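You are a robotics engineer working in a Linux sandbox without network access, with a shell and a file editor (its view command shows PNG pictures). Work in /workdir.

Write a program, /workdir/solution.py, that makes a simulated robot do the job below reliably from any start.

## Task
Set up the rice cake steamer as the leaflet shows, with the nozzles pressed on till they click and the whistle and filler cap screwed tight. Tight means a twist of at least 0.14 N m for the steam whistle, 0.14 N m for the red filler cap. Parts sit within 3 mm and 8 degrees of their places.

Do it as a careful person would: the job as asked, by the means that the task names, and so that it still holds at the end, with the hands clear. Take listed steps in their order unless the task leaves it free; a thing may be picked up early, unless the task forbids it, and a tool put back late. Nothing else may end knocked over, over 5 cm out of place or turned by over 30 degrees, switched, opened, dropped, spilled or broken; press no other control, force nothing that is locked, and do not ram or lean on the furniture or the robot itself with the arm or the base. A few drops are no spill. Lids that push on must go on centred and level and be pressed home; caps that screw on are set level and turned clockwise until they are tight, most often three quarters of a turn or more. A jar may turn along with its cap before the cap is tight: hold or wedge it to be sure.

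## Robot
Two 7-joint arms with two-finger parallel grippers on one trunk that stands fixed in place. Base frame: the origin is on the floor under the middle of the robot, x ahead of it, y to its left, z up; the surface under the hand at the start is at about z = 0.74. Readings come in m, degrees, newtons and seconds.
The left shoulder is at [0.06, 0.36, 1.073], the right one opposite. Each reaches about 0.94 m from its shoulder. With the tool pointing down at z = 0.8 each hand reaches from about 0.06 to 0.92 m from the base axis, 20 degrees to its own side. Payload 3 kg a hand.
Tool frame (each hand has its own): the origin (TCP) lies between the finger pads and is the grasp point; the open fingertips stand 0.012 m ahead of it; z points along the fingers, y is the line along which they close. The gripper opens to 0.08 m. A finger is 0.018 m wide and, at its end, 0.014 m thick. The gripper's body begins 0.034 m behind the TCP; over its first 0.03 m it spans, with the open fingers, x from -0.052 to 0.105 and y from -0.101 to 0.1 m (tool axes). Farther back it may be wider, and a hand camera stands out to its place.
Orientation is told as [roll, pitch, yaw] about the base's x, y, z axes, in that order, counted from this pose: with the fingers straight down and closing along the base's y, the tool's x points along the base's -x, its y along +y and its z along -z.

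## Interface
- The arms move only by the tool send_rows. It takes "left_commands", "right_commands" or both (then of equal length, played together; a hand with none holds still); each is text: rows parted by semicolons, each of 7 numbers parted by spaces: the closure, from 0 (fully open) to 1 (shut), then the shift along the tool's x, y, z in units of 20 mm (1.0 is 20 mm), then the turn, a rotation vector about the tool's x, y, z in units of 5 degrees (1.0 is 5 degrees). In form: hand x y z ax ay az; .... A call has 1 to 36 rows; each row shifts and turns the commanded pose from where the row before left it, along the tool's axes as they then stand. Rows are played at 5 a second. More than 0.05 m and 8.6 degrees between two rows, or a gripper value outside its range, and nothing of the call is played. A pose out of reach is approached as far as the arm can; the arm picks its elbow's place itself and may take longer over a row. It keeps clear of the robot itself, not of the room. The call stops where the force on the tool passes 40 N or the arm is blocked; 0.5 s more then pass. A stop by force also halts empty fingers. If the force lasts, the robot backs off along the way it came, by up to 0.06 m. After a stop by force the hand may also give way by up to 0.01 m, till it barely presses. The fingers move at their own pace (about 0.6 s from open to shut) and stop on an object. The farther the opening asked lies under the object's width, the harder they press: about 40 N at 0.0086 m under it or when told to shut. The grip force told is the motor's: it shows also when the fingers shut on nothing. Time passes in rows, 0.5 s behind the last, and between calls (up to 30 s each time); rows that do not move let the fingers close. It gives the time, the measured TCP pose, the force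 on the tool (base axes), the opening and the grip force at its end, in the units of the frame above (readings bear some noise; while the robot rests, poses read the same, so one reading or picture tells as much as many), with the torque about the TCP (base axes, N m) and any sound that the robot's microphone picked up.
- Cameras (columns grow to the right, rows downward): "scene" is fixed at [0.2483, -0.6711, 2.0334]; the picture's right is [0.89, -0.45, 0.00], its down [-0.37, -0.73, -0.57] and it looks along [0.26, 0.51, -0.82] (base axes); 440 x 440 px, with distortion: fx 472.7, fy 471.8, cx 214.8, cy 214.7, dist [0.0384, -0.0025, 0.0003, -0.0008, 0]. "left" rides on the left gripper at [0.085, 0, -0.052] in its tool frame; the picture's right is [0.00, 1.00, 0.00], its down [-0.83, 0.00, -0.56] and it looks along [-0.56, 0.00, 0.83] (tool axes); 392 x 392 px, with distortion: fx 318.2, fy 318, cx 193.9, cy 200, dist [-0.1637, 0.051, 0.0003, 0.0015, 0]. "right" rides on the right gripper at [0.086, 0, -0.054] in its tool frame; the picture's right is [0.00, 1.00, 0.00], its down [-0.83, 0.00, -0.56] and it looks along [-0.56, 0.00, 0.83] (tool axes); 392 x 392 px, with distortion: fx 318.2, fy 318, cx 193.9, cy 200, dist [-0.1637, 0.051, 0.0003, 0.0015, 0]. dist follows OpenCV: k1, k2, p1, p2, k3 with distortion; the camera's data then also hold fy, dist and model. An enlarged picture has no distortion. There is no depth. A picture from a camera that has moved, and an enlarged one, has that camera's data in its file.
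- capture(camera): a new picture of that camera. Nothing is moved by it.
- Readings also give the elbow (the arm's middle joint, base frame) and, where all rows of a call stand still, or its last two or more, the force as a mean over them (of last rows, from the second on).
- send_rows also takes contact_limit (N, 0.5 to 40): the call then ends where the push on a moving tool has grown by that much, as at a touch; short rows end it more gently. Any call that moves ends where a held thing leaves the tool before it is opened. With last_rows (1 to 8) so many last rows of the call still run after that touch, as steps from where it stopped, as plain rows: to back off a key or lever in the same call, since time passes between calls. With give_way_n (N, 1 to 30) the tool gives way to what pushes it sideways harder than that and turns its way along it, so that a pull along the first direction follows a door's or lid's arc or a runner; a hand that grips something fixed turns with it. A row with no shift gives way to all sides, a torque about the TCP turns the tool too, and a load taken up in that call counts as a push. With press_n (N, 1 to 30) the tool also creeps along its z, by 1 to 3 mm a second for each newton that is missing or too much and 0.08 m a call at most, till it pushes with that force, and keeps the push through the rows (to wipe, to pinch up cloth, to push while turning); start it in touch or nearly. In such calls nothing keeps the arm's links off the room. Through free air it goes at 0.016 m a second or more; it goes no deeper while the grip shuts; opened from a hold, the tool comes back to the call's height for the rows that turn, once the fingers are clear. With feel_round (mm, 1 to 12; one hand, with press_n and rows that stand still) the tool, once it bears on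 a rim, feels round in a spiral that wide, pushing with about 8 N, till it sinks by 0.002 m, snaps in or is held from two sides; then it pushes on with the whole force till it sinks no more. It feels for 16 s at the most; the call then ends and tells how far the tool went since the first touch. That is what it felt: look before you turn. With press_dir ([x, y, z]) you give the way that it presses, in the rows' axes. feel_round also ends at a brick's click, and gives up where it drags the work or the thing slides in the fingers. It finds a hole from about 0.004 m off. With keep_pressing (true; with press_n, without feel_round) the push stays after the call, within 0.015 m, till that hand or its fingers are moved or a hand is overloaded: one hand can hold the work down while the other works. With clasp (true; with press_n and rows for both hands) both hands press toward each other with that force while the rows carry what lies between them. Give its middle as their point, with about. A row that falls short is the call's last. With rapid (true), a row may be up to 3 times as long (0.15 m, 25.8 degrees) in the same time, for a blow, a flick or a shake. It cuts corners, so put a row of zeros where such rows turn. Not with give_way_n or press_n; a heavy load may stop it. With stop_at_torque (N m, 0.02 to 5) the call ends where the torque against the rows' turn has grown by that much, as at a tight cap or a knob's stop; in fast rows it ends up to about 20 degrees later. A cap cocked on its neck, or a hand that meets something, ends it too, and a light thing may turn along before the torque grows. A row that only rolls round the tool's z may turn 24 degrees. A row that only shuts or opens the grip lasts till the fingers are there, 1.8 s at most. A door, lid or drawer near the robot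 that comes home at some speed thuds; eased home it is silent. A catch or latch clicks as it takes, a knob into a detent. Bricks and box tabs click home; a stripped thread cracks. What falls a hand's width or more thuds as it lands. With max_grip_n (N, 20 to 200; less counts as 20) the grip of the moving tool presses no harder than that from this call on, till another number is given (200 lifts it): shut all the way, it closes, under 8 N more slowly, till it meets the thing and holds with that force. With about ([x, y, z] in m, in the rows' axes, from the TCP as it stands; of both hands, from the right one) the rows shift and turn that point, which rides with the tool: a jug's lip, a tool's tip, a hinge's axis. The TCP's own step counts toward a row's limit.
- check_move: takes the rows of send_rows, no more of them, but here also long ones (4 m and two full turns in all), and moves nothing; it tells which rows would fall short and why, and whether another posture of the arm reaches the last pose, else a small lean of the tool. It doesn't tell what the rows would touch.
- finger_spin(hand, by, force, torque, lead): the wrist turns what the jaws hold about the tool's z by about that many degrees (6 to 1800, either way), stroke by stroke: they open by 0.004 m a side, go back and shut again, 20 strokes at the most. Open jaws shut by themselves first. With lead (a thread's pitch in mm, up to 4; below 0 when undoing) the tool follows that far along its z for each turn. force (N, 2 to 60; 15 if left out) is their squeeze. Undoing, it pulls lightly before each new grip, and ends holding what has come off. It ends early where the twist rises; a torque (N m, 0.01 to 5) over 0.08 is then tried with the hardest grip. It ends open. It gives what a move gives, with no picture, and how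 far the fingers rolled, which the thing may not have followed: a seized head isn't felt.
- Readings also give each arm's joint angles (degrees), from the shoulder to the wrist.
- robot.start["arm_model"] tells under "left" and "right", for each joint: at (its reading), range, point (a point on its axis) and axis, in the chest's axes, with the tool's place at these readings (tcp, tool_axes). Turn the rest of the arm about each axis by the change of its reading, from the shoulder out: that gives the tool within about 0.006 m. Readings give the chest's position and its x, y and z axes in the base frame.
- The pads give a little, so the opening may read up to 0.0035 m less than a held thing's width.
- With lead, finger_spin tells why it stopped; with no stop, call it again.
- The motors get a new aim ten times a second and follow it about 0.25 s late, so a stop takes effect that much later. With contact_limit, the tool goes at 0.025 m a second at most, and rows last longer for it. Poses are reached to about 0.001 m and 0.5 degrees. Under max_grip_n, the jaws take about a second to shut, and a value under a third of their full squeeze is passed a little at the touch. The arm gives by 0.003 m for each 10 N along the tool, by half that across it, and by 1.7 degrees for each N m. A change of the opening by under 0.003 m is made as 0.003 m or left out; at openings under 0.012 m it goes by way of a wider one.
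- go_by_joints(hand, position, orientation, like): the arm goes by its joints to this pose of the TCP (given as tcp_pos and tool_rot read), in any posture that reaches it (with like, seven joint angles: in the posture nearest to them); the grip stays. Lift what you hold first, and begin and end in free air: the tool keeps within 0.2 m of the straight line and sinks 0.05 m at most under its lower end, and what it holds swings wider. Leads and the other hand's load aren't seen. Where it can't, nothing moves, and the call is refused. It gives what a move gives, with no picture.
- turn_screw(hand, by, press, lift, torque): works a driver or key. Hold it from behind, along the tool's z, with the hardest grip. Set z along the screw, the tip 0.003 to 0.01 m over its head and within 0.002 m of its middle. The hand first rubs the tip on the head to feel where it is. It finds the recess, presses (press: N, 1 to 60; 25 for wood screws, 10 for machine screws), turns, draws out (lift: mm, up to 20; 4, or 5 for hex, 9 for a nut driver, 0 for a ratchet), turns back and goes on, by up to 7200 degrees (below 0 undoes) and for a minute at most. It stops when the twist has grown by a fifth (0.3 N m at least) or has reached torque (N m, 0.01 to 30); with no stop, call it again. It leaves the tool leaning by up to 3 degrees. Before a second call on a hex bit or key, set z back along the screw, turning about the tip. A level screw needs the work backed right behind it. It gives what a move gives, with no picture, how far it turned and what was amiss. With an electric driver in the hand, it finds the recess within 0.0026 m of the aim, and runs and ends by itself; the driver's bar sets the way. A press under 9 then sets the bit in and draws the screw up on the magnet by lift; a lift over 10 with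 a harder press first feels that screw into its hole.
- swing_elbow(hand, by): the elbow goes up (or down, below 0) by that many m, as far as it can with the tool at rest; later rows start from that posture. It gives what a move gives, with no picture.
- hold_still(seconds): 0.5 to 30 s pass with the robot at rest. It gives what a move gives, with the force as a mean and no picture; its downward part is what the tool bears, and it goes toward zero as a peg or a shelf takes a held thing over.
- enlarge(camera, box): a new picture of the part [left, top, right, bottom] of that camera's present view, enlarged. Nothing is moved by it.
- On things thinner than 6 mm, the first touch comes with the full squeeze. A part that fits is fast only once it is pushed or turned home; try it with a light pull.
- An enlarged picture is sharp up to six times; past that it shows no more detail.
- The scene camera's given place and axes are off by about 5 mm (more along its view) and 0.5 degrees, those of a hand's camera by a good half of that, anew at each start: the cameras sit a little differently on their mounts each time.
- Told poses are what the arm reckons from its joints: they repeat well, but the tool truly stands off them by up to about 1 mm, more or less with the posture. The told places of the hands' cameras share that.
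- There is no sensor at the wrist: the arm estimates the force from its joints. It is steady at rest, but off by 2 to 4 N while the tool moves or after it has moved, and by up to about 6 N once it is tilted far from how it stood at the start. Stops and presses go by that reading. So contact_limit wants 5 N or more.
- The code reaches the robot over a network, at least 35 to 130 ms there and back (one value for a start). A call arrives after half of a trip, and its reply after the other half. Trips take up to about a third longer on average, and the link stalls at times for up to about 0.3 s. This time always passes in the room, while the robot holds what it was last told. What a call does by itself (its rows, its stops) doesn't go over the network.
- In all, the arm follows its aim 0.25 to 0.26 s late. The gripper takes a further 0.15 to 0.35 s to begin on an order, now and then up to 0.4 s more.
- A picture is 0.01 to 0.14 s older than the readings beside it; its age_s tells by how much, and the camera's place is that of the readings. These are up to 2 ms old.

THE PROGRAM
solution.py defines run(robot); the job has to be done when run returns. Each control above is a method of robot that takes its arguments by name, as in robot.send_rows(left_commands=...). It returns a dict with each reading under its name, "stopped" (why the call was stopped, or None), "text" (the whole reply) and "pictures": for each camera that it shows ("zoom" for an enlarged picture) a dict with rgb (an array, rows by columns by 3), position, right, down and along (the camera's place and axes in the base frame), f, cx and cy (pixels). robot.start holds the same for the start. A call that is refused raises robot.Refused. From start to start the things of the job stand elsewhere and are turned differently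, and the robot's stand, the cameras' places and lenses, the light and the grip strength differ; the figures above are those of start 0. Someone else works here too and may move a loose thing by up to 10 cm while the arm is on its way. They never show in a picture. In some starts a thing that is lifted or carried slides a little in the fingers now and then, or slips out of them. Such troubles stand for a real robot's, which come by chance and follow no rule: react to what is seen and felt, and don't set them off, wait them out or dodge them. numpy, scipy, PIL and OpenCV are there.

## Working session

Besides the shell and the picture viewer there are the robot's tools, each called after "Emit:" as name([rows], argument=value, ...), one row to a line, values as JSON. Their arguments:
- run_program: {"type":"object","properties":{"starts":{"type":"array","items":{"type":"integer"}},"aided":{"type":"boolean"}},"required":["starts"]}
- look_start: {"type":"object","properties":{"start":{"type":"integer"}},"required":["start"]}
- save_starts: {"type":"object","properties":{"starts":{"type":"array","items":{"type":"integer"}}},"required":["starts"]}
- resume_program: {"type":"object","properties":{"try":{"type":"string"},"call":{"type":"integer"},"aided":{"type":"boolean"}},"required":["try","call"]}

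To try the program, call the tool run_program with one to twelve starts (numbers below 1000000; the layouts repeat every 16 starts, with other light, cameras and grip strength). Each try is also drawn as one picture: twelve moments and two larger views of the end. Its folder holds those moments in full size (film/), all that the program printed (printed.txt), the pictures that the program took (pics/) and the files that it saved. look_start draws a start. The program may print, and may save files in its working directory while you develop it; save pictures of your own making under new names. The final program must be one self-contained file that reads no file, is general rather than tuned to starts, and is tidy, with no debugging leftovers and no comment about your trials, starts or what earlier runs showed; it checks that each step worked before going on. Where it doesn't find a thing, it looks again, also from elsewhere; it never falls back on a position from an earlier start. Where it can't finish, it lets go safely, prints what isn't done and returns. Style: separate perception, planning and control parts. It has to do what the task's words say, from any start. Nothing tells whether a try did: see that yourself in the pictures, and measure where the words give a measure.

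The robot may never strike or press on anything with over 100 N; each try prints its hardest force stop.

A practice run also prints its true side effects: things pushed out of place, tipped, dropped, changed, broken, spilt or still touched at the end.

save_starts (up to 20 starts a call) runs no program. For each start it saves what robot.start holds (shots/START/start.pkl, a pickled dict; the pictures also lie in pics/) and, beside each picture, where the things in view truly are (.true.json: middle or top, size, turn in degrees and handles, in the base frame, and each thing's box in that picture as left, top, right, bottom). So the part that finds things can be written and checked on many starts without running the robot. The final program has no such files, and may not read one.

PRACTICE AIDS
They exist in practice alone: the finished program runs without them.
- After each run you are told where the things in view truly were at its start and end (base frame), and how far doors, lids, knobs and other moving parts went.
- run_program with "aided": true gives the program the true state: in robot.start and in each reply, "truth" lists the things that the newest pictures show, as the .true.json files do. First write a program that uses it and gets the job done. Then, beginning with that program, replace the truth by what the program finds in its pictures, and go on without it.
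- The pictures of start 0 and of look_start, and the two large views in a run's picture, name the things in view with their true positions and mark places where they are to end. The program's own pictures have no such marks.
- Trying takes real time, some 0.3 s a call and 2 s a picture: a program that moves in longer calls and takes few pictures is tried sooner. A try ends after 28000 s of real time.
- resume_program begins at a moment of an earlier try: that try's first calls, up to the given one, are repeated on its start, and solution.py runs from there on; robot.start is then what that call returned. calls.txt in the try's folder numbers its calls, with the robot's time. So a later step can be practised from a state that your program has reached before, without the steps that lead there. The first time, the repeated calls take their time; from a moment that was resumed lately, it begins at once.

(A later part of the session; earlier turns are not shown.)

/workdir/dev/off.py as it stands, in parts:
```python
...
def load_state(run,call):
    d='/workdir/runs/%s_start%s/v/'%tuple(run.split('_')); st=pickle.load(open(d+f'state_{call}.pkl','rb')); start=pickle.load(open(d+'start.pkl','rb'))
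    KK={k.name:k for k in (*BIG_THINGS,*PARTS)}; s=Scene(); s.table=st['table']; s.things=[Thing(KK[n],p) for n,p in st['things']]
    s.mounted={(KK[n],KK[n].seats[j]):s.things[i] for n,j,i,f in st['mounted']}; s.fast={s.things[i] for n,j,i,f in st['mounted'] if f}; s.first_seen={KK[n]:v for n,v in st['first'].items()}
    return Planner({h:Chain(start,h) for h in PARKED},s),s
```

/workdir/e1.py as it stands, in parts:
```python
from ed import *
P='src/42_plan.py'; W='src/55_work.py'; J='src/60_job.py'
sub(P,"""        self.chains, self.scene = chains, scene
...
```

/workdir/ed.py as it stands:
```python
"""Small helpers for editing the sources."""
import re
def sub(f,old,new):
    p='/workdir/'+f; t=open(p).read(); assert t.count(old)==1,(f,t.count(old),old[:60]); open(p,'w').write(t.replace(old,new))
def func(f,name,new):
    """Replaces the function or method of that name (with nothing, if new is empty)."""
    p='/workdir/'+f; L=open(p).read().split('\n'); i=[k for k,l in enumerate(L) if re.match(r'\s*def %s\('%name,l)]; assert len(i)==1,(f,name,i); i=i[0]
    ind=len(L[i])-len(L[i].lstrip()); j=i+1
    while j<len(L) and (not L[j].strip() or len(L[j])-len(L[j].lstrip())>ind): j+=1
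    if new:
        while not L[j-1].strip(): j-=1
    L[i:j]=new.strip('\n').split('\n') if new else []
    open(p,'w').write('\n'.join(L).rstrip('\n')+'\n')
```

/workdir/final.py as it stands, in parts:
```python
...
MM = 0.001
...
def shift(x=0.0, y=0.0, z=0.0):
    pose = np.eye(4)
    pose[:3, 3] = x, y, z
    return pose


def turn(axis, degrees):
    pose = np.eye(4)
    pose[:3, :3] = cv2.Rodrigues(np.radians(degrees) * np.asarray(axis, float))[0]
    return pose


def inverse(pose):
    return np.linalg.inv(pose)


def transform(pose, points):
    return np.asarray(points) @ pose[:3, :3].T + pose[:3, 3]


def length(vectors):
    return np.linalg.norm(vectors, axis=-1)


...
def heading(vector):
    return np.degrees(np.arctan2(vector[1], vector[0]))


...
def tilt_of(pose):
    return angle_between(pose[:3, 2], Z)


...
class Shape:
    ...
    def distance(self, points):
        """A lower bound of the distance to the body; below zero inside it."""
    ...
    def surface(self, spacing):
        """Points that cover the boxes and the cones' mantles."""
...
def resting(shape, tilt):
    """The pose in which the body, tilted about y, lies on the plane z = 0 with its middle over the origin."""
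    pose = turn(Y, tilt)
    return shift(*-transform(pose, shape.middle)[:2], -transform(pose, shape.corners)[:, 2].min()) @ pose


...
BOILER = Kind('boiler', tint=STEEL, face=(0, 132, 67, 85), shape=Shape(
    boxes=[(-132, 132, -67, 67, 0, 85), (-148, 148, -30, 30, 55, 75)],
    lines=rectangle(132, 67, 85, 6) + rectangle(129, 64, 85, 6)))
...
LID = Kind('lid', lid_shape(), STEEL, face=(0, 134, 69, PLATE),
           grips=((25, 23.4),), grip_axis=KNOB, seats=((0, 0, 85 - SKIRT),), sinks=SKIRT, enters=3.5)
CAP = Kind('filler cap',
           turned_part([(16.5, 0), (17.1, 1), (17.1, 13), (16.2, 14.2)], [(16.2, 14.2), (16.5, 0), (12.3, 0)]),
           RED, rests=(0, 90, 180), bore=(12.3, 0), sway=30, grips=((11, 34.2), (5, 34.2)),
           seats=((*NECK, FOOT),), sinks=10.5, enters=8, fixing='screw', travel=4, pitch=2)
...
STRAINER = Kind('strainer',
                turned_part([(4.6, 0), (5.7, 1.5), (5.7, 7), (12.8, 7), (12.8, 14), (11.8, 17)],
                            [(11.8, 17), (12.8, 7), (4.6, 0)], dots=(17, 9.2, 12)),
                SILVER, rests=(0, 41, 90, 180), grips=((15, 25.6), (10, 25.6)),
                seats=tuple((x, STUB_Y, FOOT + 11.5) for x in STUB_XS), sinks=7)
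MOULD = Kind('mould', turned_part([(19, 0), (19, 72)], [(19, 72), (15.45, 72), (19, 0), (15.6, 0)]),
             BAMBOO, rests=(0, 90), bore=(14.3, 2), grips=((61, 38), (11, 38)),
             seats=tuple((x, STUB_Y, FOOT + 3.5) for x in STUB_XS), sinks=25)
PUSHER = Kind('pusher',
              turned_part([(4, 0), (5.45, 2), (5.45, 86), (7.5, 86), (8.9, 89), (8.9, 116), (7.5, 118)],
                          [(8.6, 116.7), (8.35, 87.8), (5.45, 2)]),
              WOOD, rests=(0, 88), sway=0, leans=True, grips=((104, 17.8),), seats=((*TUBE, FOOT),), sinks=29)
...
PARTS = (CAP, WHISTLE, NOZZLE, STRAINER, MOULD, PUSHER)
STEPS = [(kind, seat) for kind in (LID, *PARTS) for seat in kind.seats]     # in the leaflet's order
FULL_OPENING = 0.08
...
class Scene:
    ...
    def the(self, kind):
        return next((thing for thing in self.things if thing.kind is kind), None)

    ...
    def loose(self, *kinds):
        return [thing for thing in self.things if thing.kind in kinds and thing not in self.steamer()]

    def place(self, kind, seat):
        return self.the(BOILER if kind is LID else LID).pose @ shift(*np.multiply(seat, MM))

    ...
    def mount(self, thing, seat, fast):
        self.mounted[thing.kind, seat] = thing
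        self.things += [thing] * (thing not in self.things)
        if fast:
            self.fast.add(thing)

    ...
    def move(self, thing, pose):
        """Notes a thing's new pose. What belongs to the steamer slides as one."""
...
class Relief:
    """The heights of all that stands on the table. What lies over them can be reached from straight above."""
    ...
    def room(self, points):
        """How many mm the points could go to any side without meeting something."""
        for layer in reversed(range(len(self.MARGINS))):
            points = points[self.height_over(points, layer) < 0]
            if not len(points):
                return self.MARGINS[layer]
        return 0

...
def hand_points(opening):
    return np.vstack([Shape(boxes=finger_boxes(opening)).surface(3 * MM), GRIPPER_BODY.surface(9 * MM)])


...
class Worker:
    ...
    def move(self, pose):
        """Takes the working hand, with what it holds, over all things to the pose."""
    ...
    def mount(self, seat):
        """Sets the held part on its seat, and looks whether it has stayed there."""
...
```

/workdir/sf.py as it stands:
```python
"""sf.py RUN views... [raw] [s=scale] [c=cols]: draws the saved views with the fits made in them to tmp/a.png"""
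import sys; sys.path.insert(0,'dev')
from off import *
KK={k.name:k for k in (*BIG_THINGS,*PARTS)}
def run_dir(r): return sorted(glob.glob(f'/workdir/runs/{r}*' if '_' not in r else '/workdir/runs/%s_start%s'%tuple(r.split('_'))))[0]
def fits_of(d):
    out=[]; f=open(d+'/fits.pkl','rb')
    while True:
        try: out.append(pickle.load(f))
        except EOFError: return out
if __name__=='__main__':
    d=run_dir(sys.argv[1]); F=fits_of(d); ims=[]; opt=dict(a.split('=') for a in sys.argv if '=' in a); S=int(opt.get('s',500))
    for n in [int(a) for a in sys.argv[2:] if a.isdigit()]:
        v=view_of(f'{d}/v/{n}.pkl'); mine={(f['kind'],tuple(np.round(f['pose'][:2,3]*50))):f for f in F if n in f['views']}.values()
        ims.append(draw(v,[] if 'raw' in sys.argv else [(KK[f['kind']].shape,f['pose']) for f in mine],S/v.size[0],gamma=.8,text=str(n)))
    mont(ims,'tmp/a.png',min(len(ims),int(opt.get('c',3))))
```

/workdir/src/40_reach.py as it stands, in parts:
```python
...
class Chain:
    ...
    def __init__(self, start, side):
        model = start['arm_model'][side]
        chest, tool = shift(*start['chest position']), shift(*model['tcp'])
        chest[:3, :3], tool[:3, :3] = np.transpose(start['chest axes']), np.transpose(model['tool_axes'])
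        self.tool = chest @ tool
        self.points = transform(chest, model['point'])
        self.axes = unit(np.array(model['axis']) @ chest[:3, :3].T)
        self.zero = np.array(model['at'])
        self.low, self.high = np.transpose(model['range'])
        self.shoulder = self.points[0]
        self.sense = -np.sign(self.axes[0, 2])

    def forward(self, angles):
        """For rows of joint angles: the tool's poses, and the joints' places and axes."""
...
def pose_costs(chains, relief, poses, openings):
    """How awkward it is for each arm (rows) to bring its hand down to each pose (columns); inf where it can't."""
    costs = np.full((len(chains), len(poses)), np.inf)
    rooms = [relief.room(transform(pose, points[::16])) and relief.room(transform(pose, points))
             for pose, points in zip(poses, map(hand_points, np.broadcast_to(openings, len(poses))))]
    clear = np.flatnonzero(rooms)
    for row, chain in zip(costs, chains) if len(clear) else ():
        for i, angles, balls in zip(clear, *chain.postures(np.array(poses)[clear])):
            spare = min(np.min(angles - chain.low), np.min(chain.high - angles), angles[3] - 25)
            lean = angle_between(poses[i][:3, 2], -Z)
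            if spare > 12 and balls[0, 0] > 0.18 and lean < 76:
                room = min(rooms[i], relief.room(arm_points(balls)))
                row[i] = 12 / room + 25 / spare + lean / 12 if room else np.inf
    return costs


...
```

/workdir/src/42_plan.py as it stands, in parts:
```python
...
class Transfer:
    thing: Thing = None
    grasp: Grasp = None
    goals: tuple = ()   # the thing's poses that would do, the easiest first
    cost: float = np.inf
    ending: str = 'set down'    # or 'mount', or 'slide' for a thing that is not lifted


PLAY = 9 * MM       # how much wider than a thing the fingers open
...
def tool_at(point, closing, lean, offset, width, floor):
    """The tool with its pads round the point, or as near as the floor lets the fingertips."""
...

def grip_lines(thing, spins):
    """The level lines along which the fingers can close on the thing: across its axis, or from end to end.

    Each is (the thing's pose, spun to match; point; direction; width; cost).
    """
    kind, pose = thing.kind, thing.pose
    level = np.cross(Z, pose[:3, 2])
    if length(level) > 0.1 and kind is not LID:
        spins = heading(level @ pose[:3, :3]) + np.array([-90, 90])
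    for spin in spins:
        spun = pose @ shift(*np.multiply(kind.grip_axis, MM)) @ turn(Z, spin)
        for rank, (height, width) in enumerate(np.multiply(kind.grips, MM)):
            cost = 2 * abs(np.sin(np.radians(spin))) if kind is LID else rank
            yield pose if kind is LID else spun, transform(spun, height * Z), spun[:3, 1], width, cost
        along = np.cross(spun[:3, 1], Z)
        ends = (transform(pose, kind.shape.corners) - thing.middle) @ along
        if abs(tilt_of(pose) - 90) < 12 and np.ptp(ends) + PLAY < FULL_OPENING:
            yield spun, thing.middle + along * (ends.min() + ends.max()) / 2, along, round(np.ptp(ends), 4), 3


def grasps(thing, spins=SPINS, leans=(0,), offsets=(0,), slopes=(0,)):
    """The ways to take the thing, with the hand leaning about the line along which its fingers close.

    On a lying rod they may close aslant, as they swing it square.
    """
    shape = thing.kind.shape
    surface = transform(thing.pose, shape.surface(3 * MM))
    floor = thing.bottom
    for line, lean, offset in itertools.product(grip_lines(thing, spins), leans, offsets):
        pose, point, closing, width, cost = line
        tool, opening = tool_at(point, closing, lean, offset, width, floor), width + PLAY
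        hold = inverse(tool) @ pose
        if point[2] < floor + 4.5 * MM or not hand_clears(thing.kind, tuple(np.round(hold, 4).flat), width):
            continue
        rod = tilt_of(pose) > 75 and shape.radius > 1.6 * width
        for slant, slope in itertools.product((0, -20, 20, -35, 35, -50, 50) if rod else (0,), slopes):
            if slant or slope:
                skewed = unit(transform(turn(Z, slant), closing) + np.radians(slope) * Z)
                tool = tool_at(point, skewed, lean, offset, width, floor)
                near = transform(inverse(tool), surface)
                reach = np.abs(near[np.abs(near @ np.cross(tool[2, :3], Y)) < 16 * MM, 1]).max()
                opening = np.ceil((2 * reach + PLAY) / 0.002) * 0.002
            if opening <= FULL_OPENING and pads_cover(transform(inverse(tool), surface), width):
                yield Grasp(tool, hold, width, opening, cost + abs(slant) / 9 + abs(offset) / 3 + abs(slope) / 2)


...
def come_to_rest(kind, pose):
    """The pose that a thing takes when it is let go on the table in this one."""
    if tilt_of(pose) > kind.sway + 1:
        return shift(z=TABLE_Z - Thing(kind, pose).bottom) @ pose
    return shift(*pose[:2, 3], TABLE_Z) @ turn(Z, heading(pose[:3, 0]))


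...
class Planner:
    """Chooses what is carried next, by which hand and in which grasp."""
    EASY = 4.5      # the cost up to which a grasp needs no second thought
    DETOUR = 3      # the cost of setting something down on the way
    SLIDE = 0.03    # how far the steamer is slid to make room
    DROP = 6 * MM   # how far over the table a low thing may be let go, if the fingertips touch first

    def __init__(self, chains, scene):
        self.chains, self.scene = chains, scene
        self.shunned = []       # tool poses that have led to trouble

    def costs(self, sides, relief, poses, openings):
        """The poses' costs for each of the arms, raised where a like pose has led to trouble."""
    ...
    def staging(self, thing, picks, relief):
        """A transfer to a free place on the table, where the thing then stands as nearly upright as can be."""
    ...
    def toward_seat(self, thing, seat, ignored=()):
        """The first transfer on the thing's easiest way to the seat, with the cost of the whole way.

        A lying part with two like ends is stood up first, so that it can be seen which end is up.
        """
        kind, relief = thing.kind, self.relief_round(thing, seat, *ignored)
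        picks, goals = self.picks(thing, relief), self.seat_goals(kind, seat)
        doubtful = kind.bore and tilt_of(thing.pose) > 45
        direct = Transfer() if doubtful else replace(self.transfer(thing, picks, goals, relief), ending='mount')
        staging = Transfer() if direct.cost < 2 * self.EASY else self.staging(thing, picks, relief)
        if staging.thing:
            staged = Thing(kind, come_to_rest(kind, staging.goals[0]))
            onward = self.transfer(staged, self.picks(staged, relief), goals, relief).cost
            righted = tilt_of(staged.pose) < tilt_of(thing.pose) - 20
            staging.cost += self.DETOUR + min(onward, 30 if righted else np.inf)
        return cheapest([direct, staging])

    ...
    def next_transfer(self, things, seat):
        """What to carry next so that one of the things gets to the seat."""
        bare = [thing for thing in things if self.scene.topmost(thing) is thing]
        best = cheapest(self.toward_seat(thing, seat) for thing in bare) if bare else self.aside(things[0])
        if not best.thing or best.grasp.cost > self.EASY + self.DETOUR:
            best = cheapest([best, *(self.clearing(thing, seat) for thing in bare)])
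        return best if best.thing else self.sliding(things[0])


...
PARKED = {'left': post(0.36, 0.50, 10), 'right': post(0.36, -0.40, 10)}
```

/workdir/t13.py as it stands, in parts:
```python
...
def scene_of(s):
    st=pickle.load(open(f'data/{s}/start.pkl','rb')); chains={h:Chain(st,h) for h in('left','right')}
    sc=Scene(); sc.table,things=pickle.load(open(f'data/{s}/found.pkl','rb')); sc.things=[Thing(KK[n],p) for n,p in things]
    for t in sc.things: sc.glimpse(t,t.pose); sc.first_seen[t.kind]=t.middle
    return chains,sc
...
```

View /workdir/tmp/a.png

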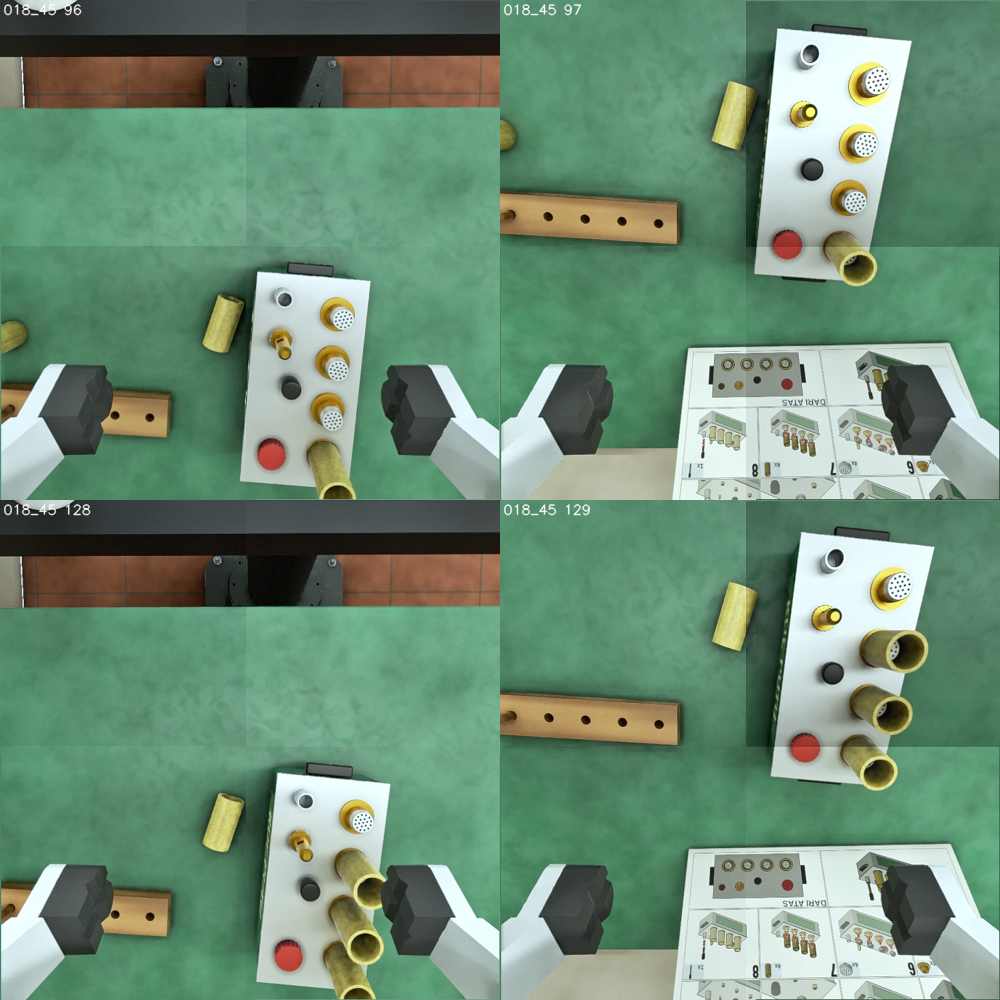

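```bash
cd /workdir && nproc && cat t13.py | head -30 && cat src/10_shape.py && sed -n 1,50p t22.py t23.py
```

```text
2
from sf import *
def scene_of(s):
    st=pickle.load(open(f'data/{s}/start.pkl','rb')); chains={h:Chain(st,h) for h in('left','right')}
    sc=Scene(); sc.table,things=pickle.load(open(f'data/{s}/found.pkl','rb')); sc.things=[Thing(KK[n],p) for n,p in things]
    for t in sc.things: sc.glimpse(t,t.pose); sc.first_seen[t.kind]=t.middle
    return chains,sc
if __name__=='__main__':
  for s,k in ((18,STRAINER),(21,STRAINER),(23,STRAINER),(28,STRAINER),(28,CAP),(31,CAP),(30,WHISTLE),(26,WHISTLE),(26,NOZZLE)):
    chains,sc=scene_of(s); sc.the(LID).pose=sc.place(LID,LID.seats[0])
    for t in sc.loose(k):
        others=[o for o in sc.things if o is not t]; r=Relief(sc.table,others); G=list(grasps(t))
        def ok(r):
            out={}
            for h,c in chains.items():
                for o in {g.opening for g in G}:
                    A=[g for g in G if g.opening==o]
                    for g,x in zip(A,pose_costs(c,r,[g.tool for g in A],o)):
                        if x<99: l=round(np.degrees(np.arcsin(g.tool[2,0]))); out[l]=max(out.get(l,0),r.room(transform(g.tool,hand_points(o))))
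            return dict(sorted(out.items()))
        a=ok(r)
        if a.get(0,0)<3 or k is WHISTLE:
            print(s,k.name,t.middle,'t%.0f'%tilt_of(t.pose),a,'| empty',list(ok(Relief(sc.table,[]))))
            for o in others:
                if length(o.middle-t.middle)<o.kind.shape.radius+.1:
                    b=ok(Relief(sc.table,[x for x in others if x is not o]))
                    if b!=a: print('     w/o',o.kind.name,b)
# ======================================================================================================
# Models
# ======================================================================================================

class Shape:
    """A rigid body made of upright cones and boxes, with the edges that show on it. Given in mm.

    cones: (x, y, z0, z1, r0, r1); boxes: (x0, x1, y0, y1, z0, z1); rings: (x, y, z, r);
    lines: (x0, y0, z0, x1, y1, z1). The outlines of the taller cones count as edges, too.
    dots: (z, r, count) of a ring of dark holes in its top.
    """

    def __init__(self, cones=(), boxes=(), rings=(), lines=(), dots=None):
        self.dots = dots
        self.cones = np.reshape(cones, (-1, 6)) * MM
        self.boxes = np.reshape(boxes, (-1, 3, 2)) * MM
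        self.rings = np.reshape(rings, (-1, 4)) * MM
        self.lines = np.reshape(lines, (-1, 2, 3)) * MM
        self.hulls = [np.vstack([circle(x, y, z0, r0, 24), circle(x, y, z1, r1, 24)])
                      for x, y, z0, z1, r0, r1 in self.cones]
        self.hulls += [np.array(list(itertools.product(*box))) for box in self.boxes]
        self.corners = np.vstack(self.hulls)
        self.middle = (self.corners.min(0) + self.corners.max(0)) / 2
        self.radius = length(self.corners - self.middle).max()

    def distance(self, points):
        """A lower bound of the distance to the body; below zero inside it."""
        nearest = np.full(len(points), np.inf)
        if len(self.cones):
            x, y, z0, z1, r0, r1 = self.cones.T
            z = points[:, 2:]
            slope = (r1 - r0) / (z1 - z0)
            out = np.hypot(points[:, :1] - x, points[:, 1:2] - y) - r0 - slope * (np.clip(z, z0, z1) - z0)
            nearest = np.maximum(out / np.hypot(1, slope), np.maximum(z0 - z, z - z1)).min(1)
        if len(self.boxes):
            out = np.maximum(self.boxes[:, :, 0] - points[:, None], points[:, None] - self.boxes[:, :, 1])
            nearest = np.minimum(nearest, out.max(2).min(1))
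        return nearest

    def hides(self, points, eye, margin):
        """Which of the points the body, grown by the margin, hides from the eye."""
        rays = unit(eye - points)
        along = np.einsum('ij,ij->i', self.middle - points, rays)
        reach = self.radius + abs(margin)
        hidden = np.zeros(len(points), bool)
        live = np.flatnonzero(length(points + along[:, None] * rays - self.middle) < reach)
        gone, end = np.maximum(along - reach, MM), np.minimum(along + reach, length(eye - points))
        while len(live):
            gap = self.distance(points[live] + gone[live, None] * rays[live]) - margin
            hidden[live[gap < 0]] = True
            gone[live] += np.maximum(gap, MM + 0.02 * gone[live])
            live = live[(gap >= 0) & (gone[live] < end[live])]
        return hidden

    def edges(self, eye, spacing):
        """Points on the edges that the eye can see, and the edges' directions there."""
        points, directions = [], []
        for x, y, z, r in self.rings:
            ring = circle(x, y, z, r, max(10, int(2 * np.pi * r / spacing)))
            points.append(ring)
            directions.append(np.cross(Z, ring - (x, y, z)) / r)
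        lines = list(self.lines)
        for x, y, z0, z1, r0, r1 in self.cones[self.cones[:, 3] - self.cones[:, 2] > 5 * MM]:
            aside = eye[:2] - (x, y)
            cosine = (r0 + (r1 - r0) * (eye[2] - z0) / (z1 - z0)) / max(length(aside), 1e-9)
            for side in (-1, 1) if abs(cosine) < 0.7 else ():
                angle = np.arctan2(aside[1], aside[0]) + side * np.arccos(cosine)
                out = np.array([np.cos(angle), np.sin(angle), 0])
                lines.append((out * r0 + (x, y, z0), out * r1 + (x, y, z1)))
        for start, end in lines:
            seen = length(np.cross(end - start, unit(eye - start)))
            count = int(np.clip(seen / spacing, 1, 60))
            points.append(start + (np.arange(count)[:, None] + 0.5) / count * (end - start))
            directions.append(np.tile(unit(end - start), (count, 1)))
        points, directions = np.vstack(points), np.vstack(directions)
        seen = ~self.hides(points, eye, -0.15 * MM)
        return points[seen], directions[seen]

    def surface(self, spacing):
        """Points that cover the boxes and the cones' mantles."""
        def steps(low, high):
            return np.linspace(low, high, 2 + int((high - low) / spacing))

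        points = [circle(x, y, z, np.interp(z, (z0, z1), (r0, r1)), 8 + int(2 * np.pi * r0 / spacing))
                  for x, y, z0, z1, r0, r1 in self.cones for z in steps(z0, z1)]
        for box in self.boxes:
            grid = np.array(list(itertools.product(*(steps(*span) for span in box))))
            points.append(grid[np.isclose(grid[:, :, None], box).any((1, 2))])
        return np.vstack(points)


def circle(x, y, z, radius, count):
    angles = np.arange(count) * 2 * np.pi / count
    return np.c_[x + radius * np.cos(angles), y + radius * np.sin(angles), np.full(count, z)]


def lathe(profile, x=0.0, y=0.0):
    """The cones of a turned profile of (radius, height) pairs."""
    return [(x, y, z0, z1, r0, r1) for (r0, z0), (r1, z1) in zip(profile, profile[1:]) if z1 > z0]


def rectangle(half_x, half_y, z, corner=0.0):
    """The four sides of a level rectangle, leaving out its corners."""
    x, y = half_x - corner, half_y - corner
    return [line for s in (-1, 1) for line in ((-x, s * half_y, z, x, s * half_y, z),
                                               (s * half_x, -y, z, s * half_x, y, z))]
from sf import *
import glob,re
last=[]
_max=max
def mx(*a,**k):
    r=_max(*a,**k)
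    if isinstance(r,Fit): last.append(r.support)
    return r
sol.max=mx
def probe(name,views):
    table=find_table(views); out=[]; found=[]
    for kind in LEAFLET,LID,BOILER,RACK:
        last.clear(); t=find_big(kind,views,table,bodies(found)); found+=[t]*bool(t)
        out.append('%s %.2f/%d'%(kind.name,last[-1],len(last)))
    print(name,*out)
for s in range(16,32): probe(s,survey_views(s)[:8])
for d in sorted(glob.glob('runs/017*')): probe(d[-2:],[view_of(f'{d}/v/{n}.pkl') for n in range(1,9)])
from sf import *
d=run_dir('017_33'); f=[f for f in fits_of(d) if f['views']==[55] and f['kind']=='lid'][0]; v=view_of(d+'/v/55.pkl'); oth=[(KK[k].shape,p) for k,p in f['others']]
for dz in 0,2,4:
  for sw in -3,0,3:
    g=shift(z=dz*MM)@f['guess']@turn(Z,sw)
    r=fit_edges(LID.shape,g,[v],freedom((5,5,1),(.3,.3,4)),10*MM,oth); print(dz,sw,'%.2f'%r.support,r.count,difference(r.pose@shift(.055,.033),f['guess']@shift(.055,.033))*[1e3,1e3,1e3,57,57,57])
```

```bash
cd /workdir && for d in runs/01[3-8]*; do grep -A400 -E "left the tool|thud" $d/log.txt 2>/dev/null | grep -E "left the tool|SURVEY" | grep -A1 "left the tool" | grep -v TROUBLE | sed 's/ F .*STOP//; s/row.*held thing//' | cut -c1-170 | sed "s,^,${d#runs/} ,"; done | grep -v -- '--$' | head -70
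```

```text
016_start16   #324 t472 send l n19 [569.8 338.8 828.1] [-0.2, 0.0, -26.2]: left the tool; the commanded pose is now the measured one
016_start16 SURVEY 54 61 missing [] changed ['nozzle [569.5 357.0 749.2] t0']
016_start18   #594 t849 send l n25 [712.8 72.4 880.9] [0.3, 0.1, -27.9]: left the tool; the commanded pose is now the measured one
016_start18 SURVEY 112 119 missing [] changed ['mould [746.2 -17.9 759.0] t90']
017_start33   #440 t716 send l n20 [540.3 248.4 881.6] [-0.1, 0.0, 4.1]: left the tool; the commanded pose is now the measured one heard: thud
017_start33 SURVEY 69 76 missing [] changed ['whistle [622.6 168.9 857.1] t0', 'nozzle [514.7 260.0 749.2] t0']
017_start33   #520 t786 send l n19 [527.9 254.3 885.2] [-0.2, -0.1, -55.7]: left the tool; the commanded pose is now the measured one
017_start33 SURVEY 88 95 missing [] changed ['nozzle [504.9 242.9 749.2] t0']
017_start39   #214 t329 send r n5 [398.6 10.3 834.9] [-0.2, -0.2, 89.8]: left the tool; the commanded pose is now the measured one
017_start39 SURVEY 30 37 missing [] changed ['mould [399.3 10.0 776.0] t0']
017_start39   #298 t435 send r n14 [350.4 160.2 829.6] [-0.4, 0.4, 0.2]: left the tool; the commanded pose is now the measured one
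017_start39 SURVEY 49 56 missing [] changed ['mould [352.8 151.5 776.0] t0']
018_start36   #637 t742 send r n21 [440.3 198.9 812.2] [0.1, -0.4, 91.6]: left the tool; the commanded pose is now the measured one
018_start36 SURVEY 138 145 missing [] changed ['nozzle [429.2 237.7 749.2] t0']
018_start45   #477 t766 send r n13 [613.9 -114.2 935.5] [-0.1, 0.1, 131.5]: left the tool; the commanded pose is now the measured one heard: thud
018_start45 SURVEY 92 99 missing [] changed ['mould [563.0 -116.4 759.0] t90']
018_start62   #763 t1115 send l n27 [528.7 -140.5 863.1] [0.2, -0.3, -118.3]: left the tool; the commanded pose is now the measured one stops so far: 1, the hardest at 40 N
018_start62 SURVEY 146 153 missing [] changed ['mould [519.3 -167.3 776.0] t0']
```

```bash
cd /workdir && python3 - <<'E'
from ed import *
# keep out of the other arm's parking place
sub('src/40_reach.py',"""        self.sense = -np.sign(self.axes[0, 2])
""","""        self.sense = -np.sign(self.axes[0, 2])
        self.other_hand = next(pose[:2, 3] for other, pose in PARKED.items() if other != side)
""")
sub('src/40_reach.py',"""            if spare > 12 and balls[0, 0] > 0.18 and lean < 76:
""","""            apart = length(np.vstack([balls, poses[i][:3, 3]])[:, :2] - chain.other_hand).min()
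            if spare > 12 and balls[0, 0] > 0.18 and lean < 76 and apart > 0.22:
""")
func('src/42_plan.py','grip_lines','''
def grip_lines(thing, spins):
    """The level lines along which the fingers can close on the thing: across its axis, or from end to end.

    Each is (the thing's pose, spun to match; point; direction; width; cost).
    """
    kind, pose = thing.kind, thing.pose
    level = np.cross(Z, pose[:3, 2])
    if length(level) > 0.1 and kind is not LID:
        spins = heading(level @ pose[:3, :3]) + np.array([-90, 90])
    for spin in spins:
        spun = pose @ shift(*np.multiply(kind.grip_axis, MM)) @ turn(Z, spin)
        for rank, (height, width) in enumerate(np.multiply(kind.grips, MM)):
            cost = 2 * abs(np.sin(np.radians(spin))) if kind is LID else rank
            yield pose if kind is LID else spun, transform(spun, height * Z), spun[:3, 1], width, cost
        along = np.cross(spun[:3, 1], Z)
        ends = (transform(pose, kind.shape.corners) - thing.middle) @ along
        if abs(tilt_of(pose) - 90) < 12 and np.ptp(ends) + PLAY < FULL_OPENING + 2 * MM:
            middle = thing.middle + along * (ends.min() + ends.max()) / 2
            for angle in (0, -45, 45) if kind.bore else (0,):       # a hollow part is held by its wall
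                wall = transform(turn(along, angle), (kind.bore[0] + 1 if kind.bore else 0) * MM * Z)
                yield spun, middle + wall, along, round(np.ptp(ends), 4), 3 + abs(angle) / 45
''')
sub('src/42_plan.py',"tool_at(point, closing, lean, offset, width, floor), width + PLAY\n","tool_at(point, closing, lean, offset, width, floor), min(width + PLAY, FULL_OPENING)\n")
E
cat > tdrop.py <<'E'
"""tdrop.py seed n [kinds]: planner dry runs for parts dropped near or on the steamer"""
from t13 import *
import os
def setup(rng,kind,tilt,onlid):
    s=int(rng.integers(16,32)); chains,sc=scene_of(s); pl=Planner(chains,sc)
    nseat=int(rng.integers(len(kind.seats))); step=(kind,kind.seats[-1])
    for k,seat in STEPS[:STEPS.index(step)]:
        t=sc.loose(k)[0]; t.pose=sc.place(k,seat)@turn(Z,180*rng.integers(2)); sc.mount(t,seat,True)
    t=sc.loose(kind)[0]; B=sc.the(BOILER).pose; put=[o for o in sc.things if o is not t]
    if kind is PUSHER and tilt==0: tilt=88
    for _ in range(3000):
        xy=rng.uniform(-1,1,2)*((.12,.058) if onlid else (.24,.16))
        t.pose=shift(*transform(B,[*xy,0])[:2],.74+(.0873 if onlid else 0))@turn(Z,rng.uniform(0,360))@resting(kind.shape,tilt)
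        P=transform(t.pose,kind.shape.surface(.003))+.0005*Z
        if not onlid: P=np.vstack([P,np.c_[P[:,:2],np.full(len(P),.75)]])
        if all(o.kind.shape.distance(transform(inverse(o.pose),P)).min()>0 for o in put): return s,pl,sc,t,step[1]
def attempt(pl,sc,t,seat):
    out=[]
    for n in range(7):
        p=pl.next_transfer([t],seat)
        if not p.thing: return False,out+['NONE']
        if p.ending=='slide': out.append('SLIDE'); sc.move(p.thing,p.goals[0]); continue
        g=p.goals[0]; out.append('%s%s %s l%.0f w%.0f %.1f'%(p.thing.kind.name[:4],{'mount':'','set down':'>t%.0f'%tilt_of(g)}.get(p.ending,' '+p.ending),p.grasp.side[0],180-tilt_of(p.grasp.tool),p.grasp.width*1e3,p.grasp.cost))
        if p.ending=='mount': return True,out
        p.thing.pose=come_to_rest(p.thing.kind,g) if p.ending=='set down' else g
    return False,out+['LOOP']
CASES=[(k,r,on) for k in PARTS for r in k.rests for on in (0,1) if not(k is PUSHER and (r==0 or on))]
def case(seed):
    rng=np.random.default_rng(seed); k,r,on=CASES[seed%100]; return setup(rng,k,r,on)
if __name__=='__main__':
  for rep in map(int,sys.argv[1:]):
    for i,(k,r,on) in enumerate(CASES):
        seed=rep*100+i; c=case(seed)
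        if not c: continue
        s,pl,sc,t,seat=c; loc=transform(inverse(sc.the(LID).pose),t.middle)[:2]*1e3; t0=time.process_time()
        ok,out=attempt(pl,sc,t,seat); print('OK ' if ok else 'BAD',seed,k.name,r,'lid' if on else 'table',np.int32(loc),'%.0fs'%(time.process_time()-t0),' | '.join(out),flush=True)
E
export OMP_NUM_THREADS=1 OPENBLAS_NUM_THREADS=1
(timeout 550 python3 tdrop.py 1 2 3 > tmp/d1 2>&1 &) ; timeout 550 python3 tdrop.py 4 5 6 > tmp/d2 2>&1; sleep 5; cat tmp/d1 tmp/d2 | grep -c OK; cat tmp/d1 tmp/d2 | grep -v ^OK
```

```text
147
BAD 112 nozzle 120 table [203   1] 5s SLIDE | NONE
BAD 122 strainer 180 table [ 130 -135] 16s SLIDE | NONE
BAD 222 strainer 180 table [ -63 -129] 12s SLIDE | NONE
BAD 223 strainer 180 lid [-66  56] 15s SLIDE | SLIDE | NONE
BAD 404 filler cap 180 table [-146  127] 15s SLIDE | NONE
BAD 419 strainer 41 lid [83 14] 4s SLIDE | NONE
BAD 422 strainer 180 table [202  96] 14s SLIDE | NONE
BAD 426 mould 90 table [ 78 107] 30s SLIDE | NONE
BAD 504 filler cap 180 table [-228   30] 12s SLIDE | NONE
BAD 512 nozzle 120 table [  3 123] 16s SLIDE | NONE
```

```bash
cd /workdir && cat tmp/d1 tmp/d2 | grep -E "mould 90|strainer 180|cap 180|nozzle 1[28]0|pusher" | sort -k3,5 | cut -c1-190
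```

```text
BAD 404 filler cap 180 table [-146  127] 15s SLIDE | NONE
BAD 504 filler cap 180 table [-228   30] 12s SLIDE | NONE
OK  104 filler cap 180 table [-156   89] 15s fill>t90 l l30 w34 6.4 | fill>t30 l l46 w34 5.3 | fill l l0 w34 1.4
OK  105 filler cap 180 lid [-117   46] 9s fill>t90 r l54 w34 6.9 | fill>t30 r l0 w34 1.4 | fill r l0 w34 1.4
OK  204 filler cap 180 table [-149  -37] 21s SLIDE | fill>t90 r l30 w34 5.2 | fill>t30 r l0 w34 2.0 | fill l l0 w34 1.5
OK  205 filler cap 180 lid [ 65 -37] 10s fill>t90 r l38 w34 5.6 | fill>t30 l l26 w34 3.6 | fill l l0 w34 1.5
OK  304 filler cap 180 table [-191   37] 13s fill>t90 l l30 w34 4.9 | fill>t30 r l26 w34 3.7 | fill l l0 w34 2.8
OK  305 filler cap 180 lid [-46   6] 7s fill>t90 l l38 w34 6.4 | fill>t30 l l16 w34 2.8 | fill l l0 w34 1.4
OK  405 filler cap 180 lid [-25   1] 14s fill>t90 r l54 w34 9.2 | fill>t30 l l16 w34 2.8 | fill l l0 w34 1.4
OK  505 filler cap 180 lid [-48  55] 10s fill>t90 l l38 w34 5.6 | fill>t30 r l26 w34 3.7 | fill l l0 w34 2.8
OK  604 filler cap 180 table [-236 -157] 13s fill>t90 l l30 w34 7.1 | fill>t30 l l38 w34 4.7 | fill l l0 w34 1.5
OK  605 filler cap 180 lid [78 11] 25s fill>t90 l l35 w34 8.5 | fill>t30 l l16 w34 2.7 | fill r l0 w34 2.0
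OK  127 mould 90 lid [-42  57] 9s moul>t90 l l0 w38 5.6 | moul>t0 r l54 w38 6.0 | moul l l0 w38 1.4
OK  227 mould 90 lid [-15  54] 13s moul>t90 l l0 w72 5.4 | moul>t0 r l54 w38 6.4 | moul r l0 w38 1.8
OK  427 mould 90 lid [-49  44] 9s moul>t90 l l5 w38 3.7 | moul>t0 r l54 w38 6.4 | moul l l0 w38 1.4
OK  527 mould 90 lid [-28  42] 6s moul>t90 r l54 w72 12.1 | moul>t0 r l54 w38 6.1 | moul l l0 w38 1.4
BAD 426 mould 90 table [ 78 107] 30s SLIDE | NONE
OK  126 mould 90 table [  14 -119] 10s moul>t90 r l20 w38 4.9 | moul>t0 l l54 w38 5.9 | moul r l0 w38 1.5
OK  226 mould 90 table [-190   83] 8s moul>t90 l l5 w38 2.7 | moul>t0 r l38 w38 4.6 | moul r l0 w38 1.6
OK  526 mould 90 table [ 228 -158] 7s moul>t90 l l0 w38 1.6 | moul>t0 l l16 w38 2.8 | moul l l0 w38 1.5
OK  113 nozzle 120 lid [79 52] 18s nozz>t120 r l15 w42 7.8 | nozz r l46 w27 6.5
OK  213 nozzle 120 lid [100  -9] 4s nozz l l45 w27 6.9
OK  313 nozzle 120 lid [ 44 -55] 6s nozz>t45 r l26 w42 10.9 | nozz r l16 w27 4.1
OK  413 nozzle 120 lid [-119  -33] 9s SLIDE | nozz r l46 w27 11.2
OK  513 nozzle 120 lid [-55  25] 4s nozz>t45 l l26 w42 6.2 | nozz r l0 w27 1.7
OK  613 nozzle 120 lid [117   8] 3s nozz>t45 l l26 w42 6.3 | nozz r l0 w27 1.5
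BAD 112 nozzle 120 table [203   1] 5s SLIDE | NONE
BAD 512 nozzle 120 table [  3 123] 16s SLIDE | NONE
OK  212 nozzle 120 table [156 115] 4s nozz>t45 l l30 w27 5.3 | nozz l l0 w27 1.7
OK  312 nozzle 120 table [ -51 -142] 14s SLIDE | nozz>t120 r l30 w42 17.3 | nozz r l46 w27 6.9
OK  412 nozzle 120 table [ -70 -142] 12s moul>t0 r l0 w38 1.6 | nozz>t45 r l15 w27 4.1 | nozz r l0 w27 2.2
OK  612 nozzle 120 table [-224   80] 9s nozz>t120 r l16 w27 14.8 | nozz l l46 w27 6.3
OK  115 nozzle 180 lid [-118  -57] 7s nozz>t120 r l38 w42 6.6 | nozz>t45 r l46 w27 6.5 | nozz r l0 w27 1.5
OK  215 nozzle 180 lid [31 52] 20s nozz>t120 r l55 w42 11.2 | nozz l l46 w27 6.7
OK  315 nozzle 180 lid [ 59 -12] 16s nozz>t120 l l10 w42 7.6 | nozz>t45 r l46 w27 6.5 | nozz r l0 w27 1.5
OK  415 nozzle 180 lid [75  0] 16s nozz>t120 r l20 w42 5.8 | nozz>t45 l l16 w27 3.8 | nozz r l0 w27 1.5
OK  515 nozzle 180 lid [-53 -57] 13s nozz>t120 r l0 w42 5.6 | nozz>t45 r l26 w27 5.2 | nozz l l0 w27 1.5
OK  615 nozzle 180 lid [-55   0] 13s nozz>t120 l l15 w42 6.7 | nozz>t45 r l38 w27 5.8 | nozz r l0 w27 1.4
OK  114 nozzle 180 table [  -6 -125] 13s nozz>t120 r l45 w42 7.3 | nozz>t45 l l46 w27 7.0 | nozz l l0 w27 1.5
OK  214 nozzle 180 table [-15 104] 11s nozz>t120 l l30 w42 5.9 | nozz l l46 w27 7.1
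OK  314 nozzle 180 table [177  74] 29s moul>t0 r l0 w38 1.5 | nozz>t120 r l20 w42 10.8 | nozz>t45 l l16 w27 3.9 | nozz l l0 w27 1.5
OK  414 nozzle 180 table [-16 147] 4s nozz>t120 l l26 w42 5.6 | nozz>t45 l l16 w27 4.2 | nozz r l0 w27 1.7
OK  514 nozzle 180 table [135 113] 11s nozz>t120 l l26 w42 5.7 | nozz>t45 l l16 w27 4.0 | nozz l l0 w27 1.9
OK  614 nozzle 180 table [-72 142] 6s nozz>t120 r l26 w42 5.8 | nozz l l46 w27 7.2
OK  128 pusher 88 table [-236 -149] 1s push l l46 w18 5.5
OK  228 pusher 88 table [ 188 -153] 1s push r l16 w18 3.9
OK  428 pusher 88 table [-225 -151] 1s push l l16 w18 2.8
OK  528 pusher 88 table [162 158] 1s push l l16 w18 2.8
BAD 223 strainer 180 lid [-66  56] 15s SLIDE | SLIDE | NONE
OK  123 strainer 180 lid [-71  -2] 19s stra>t90 l l40 w26 8.2 | stra r l38 w26 4.6
OK  423 strainer 180 lid [-115   51] 5s stra>t90 l l38 w26 6.3 | stra r l26 w26 3.6
OK  523 strainer 180 lid [118   0] 5s stra>t90 r l38 w26 5.7 | stra r l16 w26 2.9
BAD 122 strainer 180 table [ 130 -135] 16s SLIDE | NONE
BAD 222 strainer 180 table [ -63 -129] 12s SLIDE | NONE
BAD 422 strainer 180 table [202  96] 14s SLIDE | NONE
OK  522 strainer 180 table [  81 -113] 8s stra>t90 l l30 w26 6.5 | stra r l26 w26 3.8
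```

```bash
cd /workdir && python3 - <<'E'
from ed import *
sub('src/42_plan.py',"""            staging.cost += self.DETOUR + min(onward, 30 if righted else np.inf)
""","""            freed = length(staged.middle - thing.middle) > 0.05
            staging.cost += self.DETOUR + min(onward, self.LONG_WAY + (0 if righted else 10 if freed else np.inf))
""")
sub('src/42_plan.py',"""    SLIDE = 0.03 ""","""    LONG_WAY = 30   # the cost of a way to the seat that needs more than one such detour
    SLIDE = 0.03 """)
sub('src/42_plan.py',"""        if not best.thing or best.grasp.cost > self.EASY + self.DETOUR:""","""        if best.cost > self.LONG_WAY or best.grasp.cost > self.EASY + self.DETOUR:""")
E
cat > tdrop2.py <<'E'
from tdrop import *
for seed in map(int,sys.argv[1:]):
    k,r,on=CASES[seed%100]; s,pl,sc,t,seat=case(seed); loc=transform(inverse(sc.the(LID).pose),t.middle)[:2]*1e3; t0=time.process_time()
    ok,out=attempt(pl,sc,t,seat); print('OK ' if ok else 'BAD',seed,k.name,r,'lid' if on else 'table',np.int32(loc),np.int32(t.middle*1e3),'%.0fs'%(time.process_time()-t0),' | '.join(out),flush=True)
E
export OMP_NUM_THREADS=1 OPENBLAS_NUM_THREADS=1
(timeout 550 python3 tdrop2.py 112 122 222 223 404 > tmp/d1 2>&1 &) ; timeout 550 python3 tdrop2.py 419 422 426 504 512 > tmp/d2 2>&1; sleep 25; cat tmp/d1 tmp/d2
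python3 - <<'E'
from tdrop import *
pl,sc=load_state('018_45',596); t=sc.loose(MOULD)[0]; print(attempt(pl,sc,t,MOULD.seats[3]))
pl,sc=load_state('018_36',106); t=sc.loose(CAP)[0]; print(attempt(pl,sc,t,CAP.seats[0]))
E
```

```text
BAD 112 nozzle 120 table [203   1] [376 136 755] 5s SLIDE | NONE
BAD 122 strainer 180 table [ 130 -135] [430 150 748] 13s stra>t180 l l0 w26 2.6 | stra>t180 r l0 w26 2.6 | NONE
BAD 222 strainer 180 table [ -63 -129] [ 400 -160  748] 8s stra>t180 l l8 w26 3.2 | NONE
BAD 223 strainer 180 lid [-66  56] [ 450 -169  748] 9s stra>t180 l l0 w26 3.2 | NONE
BAD 404 filler cap 180 table [-146  127] [360  60 747] 9s fill>t180 r l0 w34 3.3 | NONE
BAD 419 strainer 41 lid [83 14] [617  28 836] 4s SLIDE | NONE
BAD 422 strainer 180 table [202  96] [600 130 748] 11s stra>t180 l l0 w26 2.7 | NONE
BAD 426 mould 90 table [ 78 107] [857 147 759] 28s SLIDE | NONE
BAD 504 filler cap 180 table [-228   30] [360  60 747] 9s fill>t180 r l0 w34 2.4 | NONE
OK  512 nozzle 120 table [  3 123] [403 214 749] 8s nozz>t120 l l0 w42 4.2 | nozz>t45 r l46 w27 6.5 | nozz r l0 w27 1.5
(True, ['moul>t90 r l15 w72 6.5', 'moul>t0 r l16 w38 3.0', 'moul r l0 w38 2.4'])
(True, ['fill r l16 w34 3.9'])
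```

```bash
cd /workdir && cat > t24.py <<'E'
from tdrop import *
s,pl,sc,t,seat=case(422)
for k in STRAINER,CAP:
  t.kind=k; t.pose=shift(.6,.13,.74)@resting(k.shape,180); r=Relief(sc.table,[])
  G=list(grasps(t,(0,),range(-40,60,2),(0,-3.5,3.5)))
  G=[g for g in G if r.room(transform(g.tool,hand_points(g.opening)))]
  for g in G:
    l=np.degrees(np.arcsin(g.tool[2,0]))
    if abs(l)<22: continue
    ok=[]
    for tilt in (-104,-98,-90,90,98,104):
        for drop in (2,6,10,14):
            goal=shift(.6,.13,.74+drop*MM)@resting(k.shape,tilt)
            tool=goal@inverse(g.hold)
            if r.room(transform(tool,hand_points(g.opening))) and tilt_of(tool)>104: ok.append((tilt,drop,round(np.degrees(np.arcsin(tool[2,0]))))); break
    if ok and g.cost in (0,3.5/3): print(k.name,'%.0f'%l,'%.1f'%g.cost,np.round(transform(g.hold,k.shape.middle)*1e3,1),ok)
E
python3 t24.py
```

```text
(no output)
```

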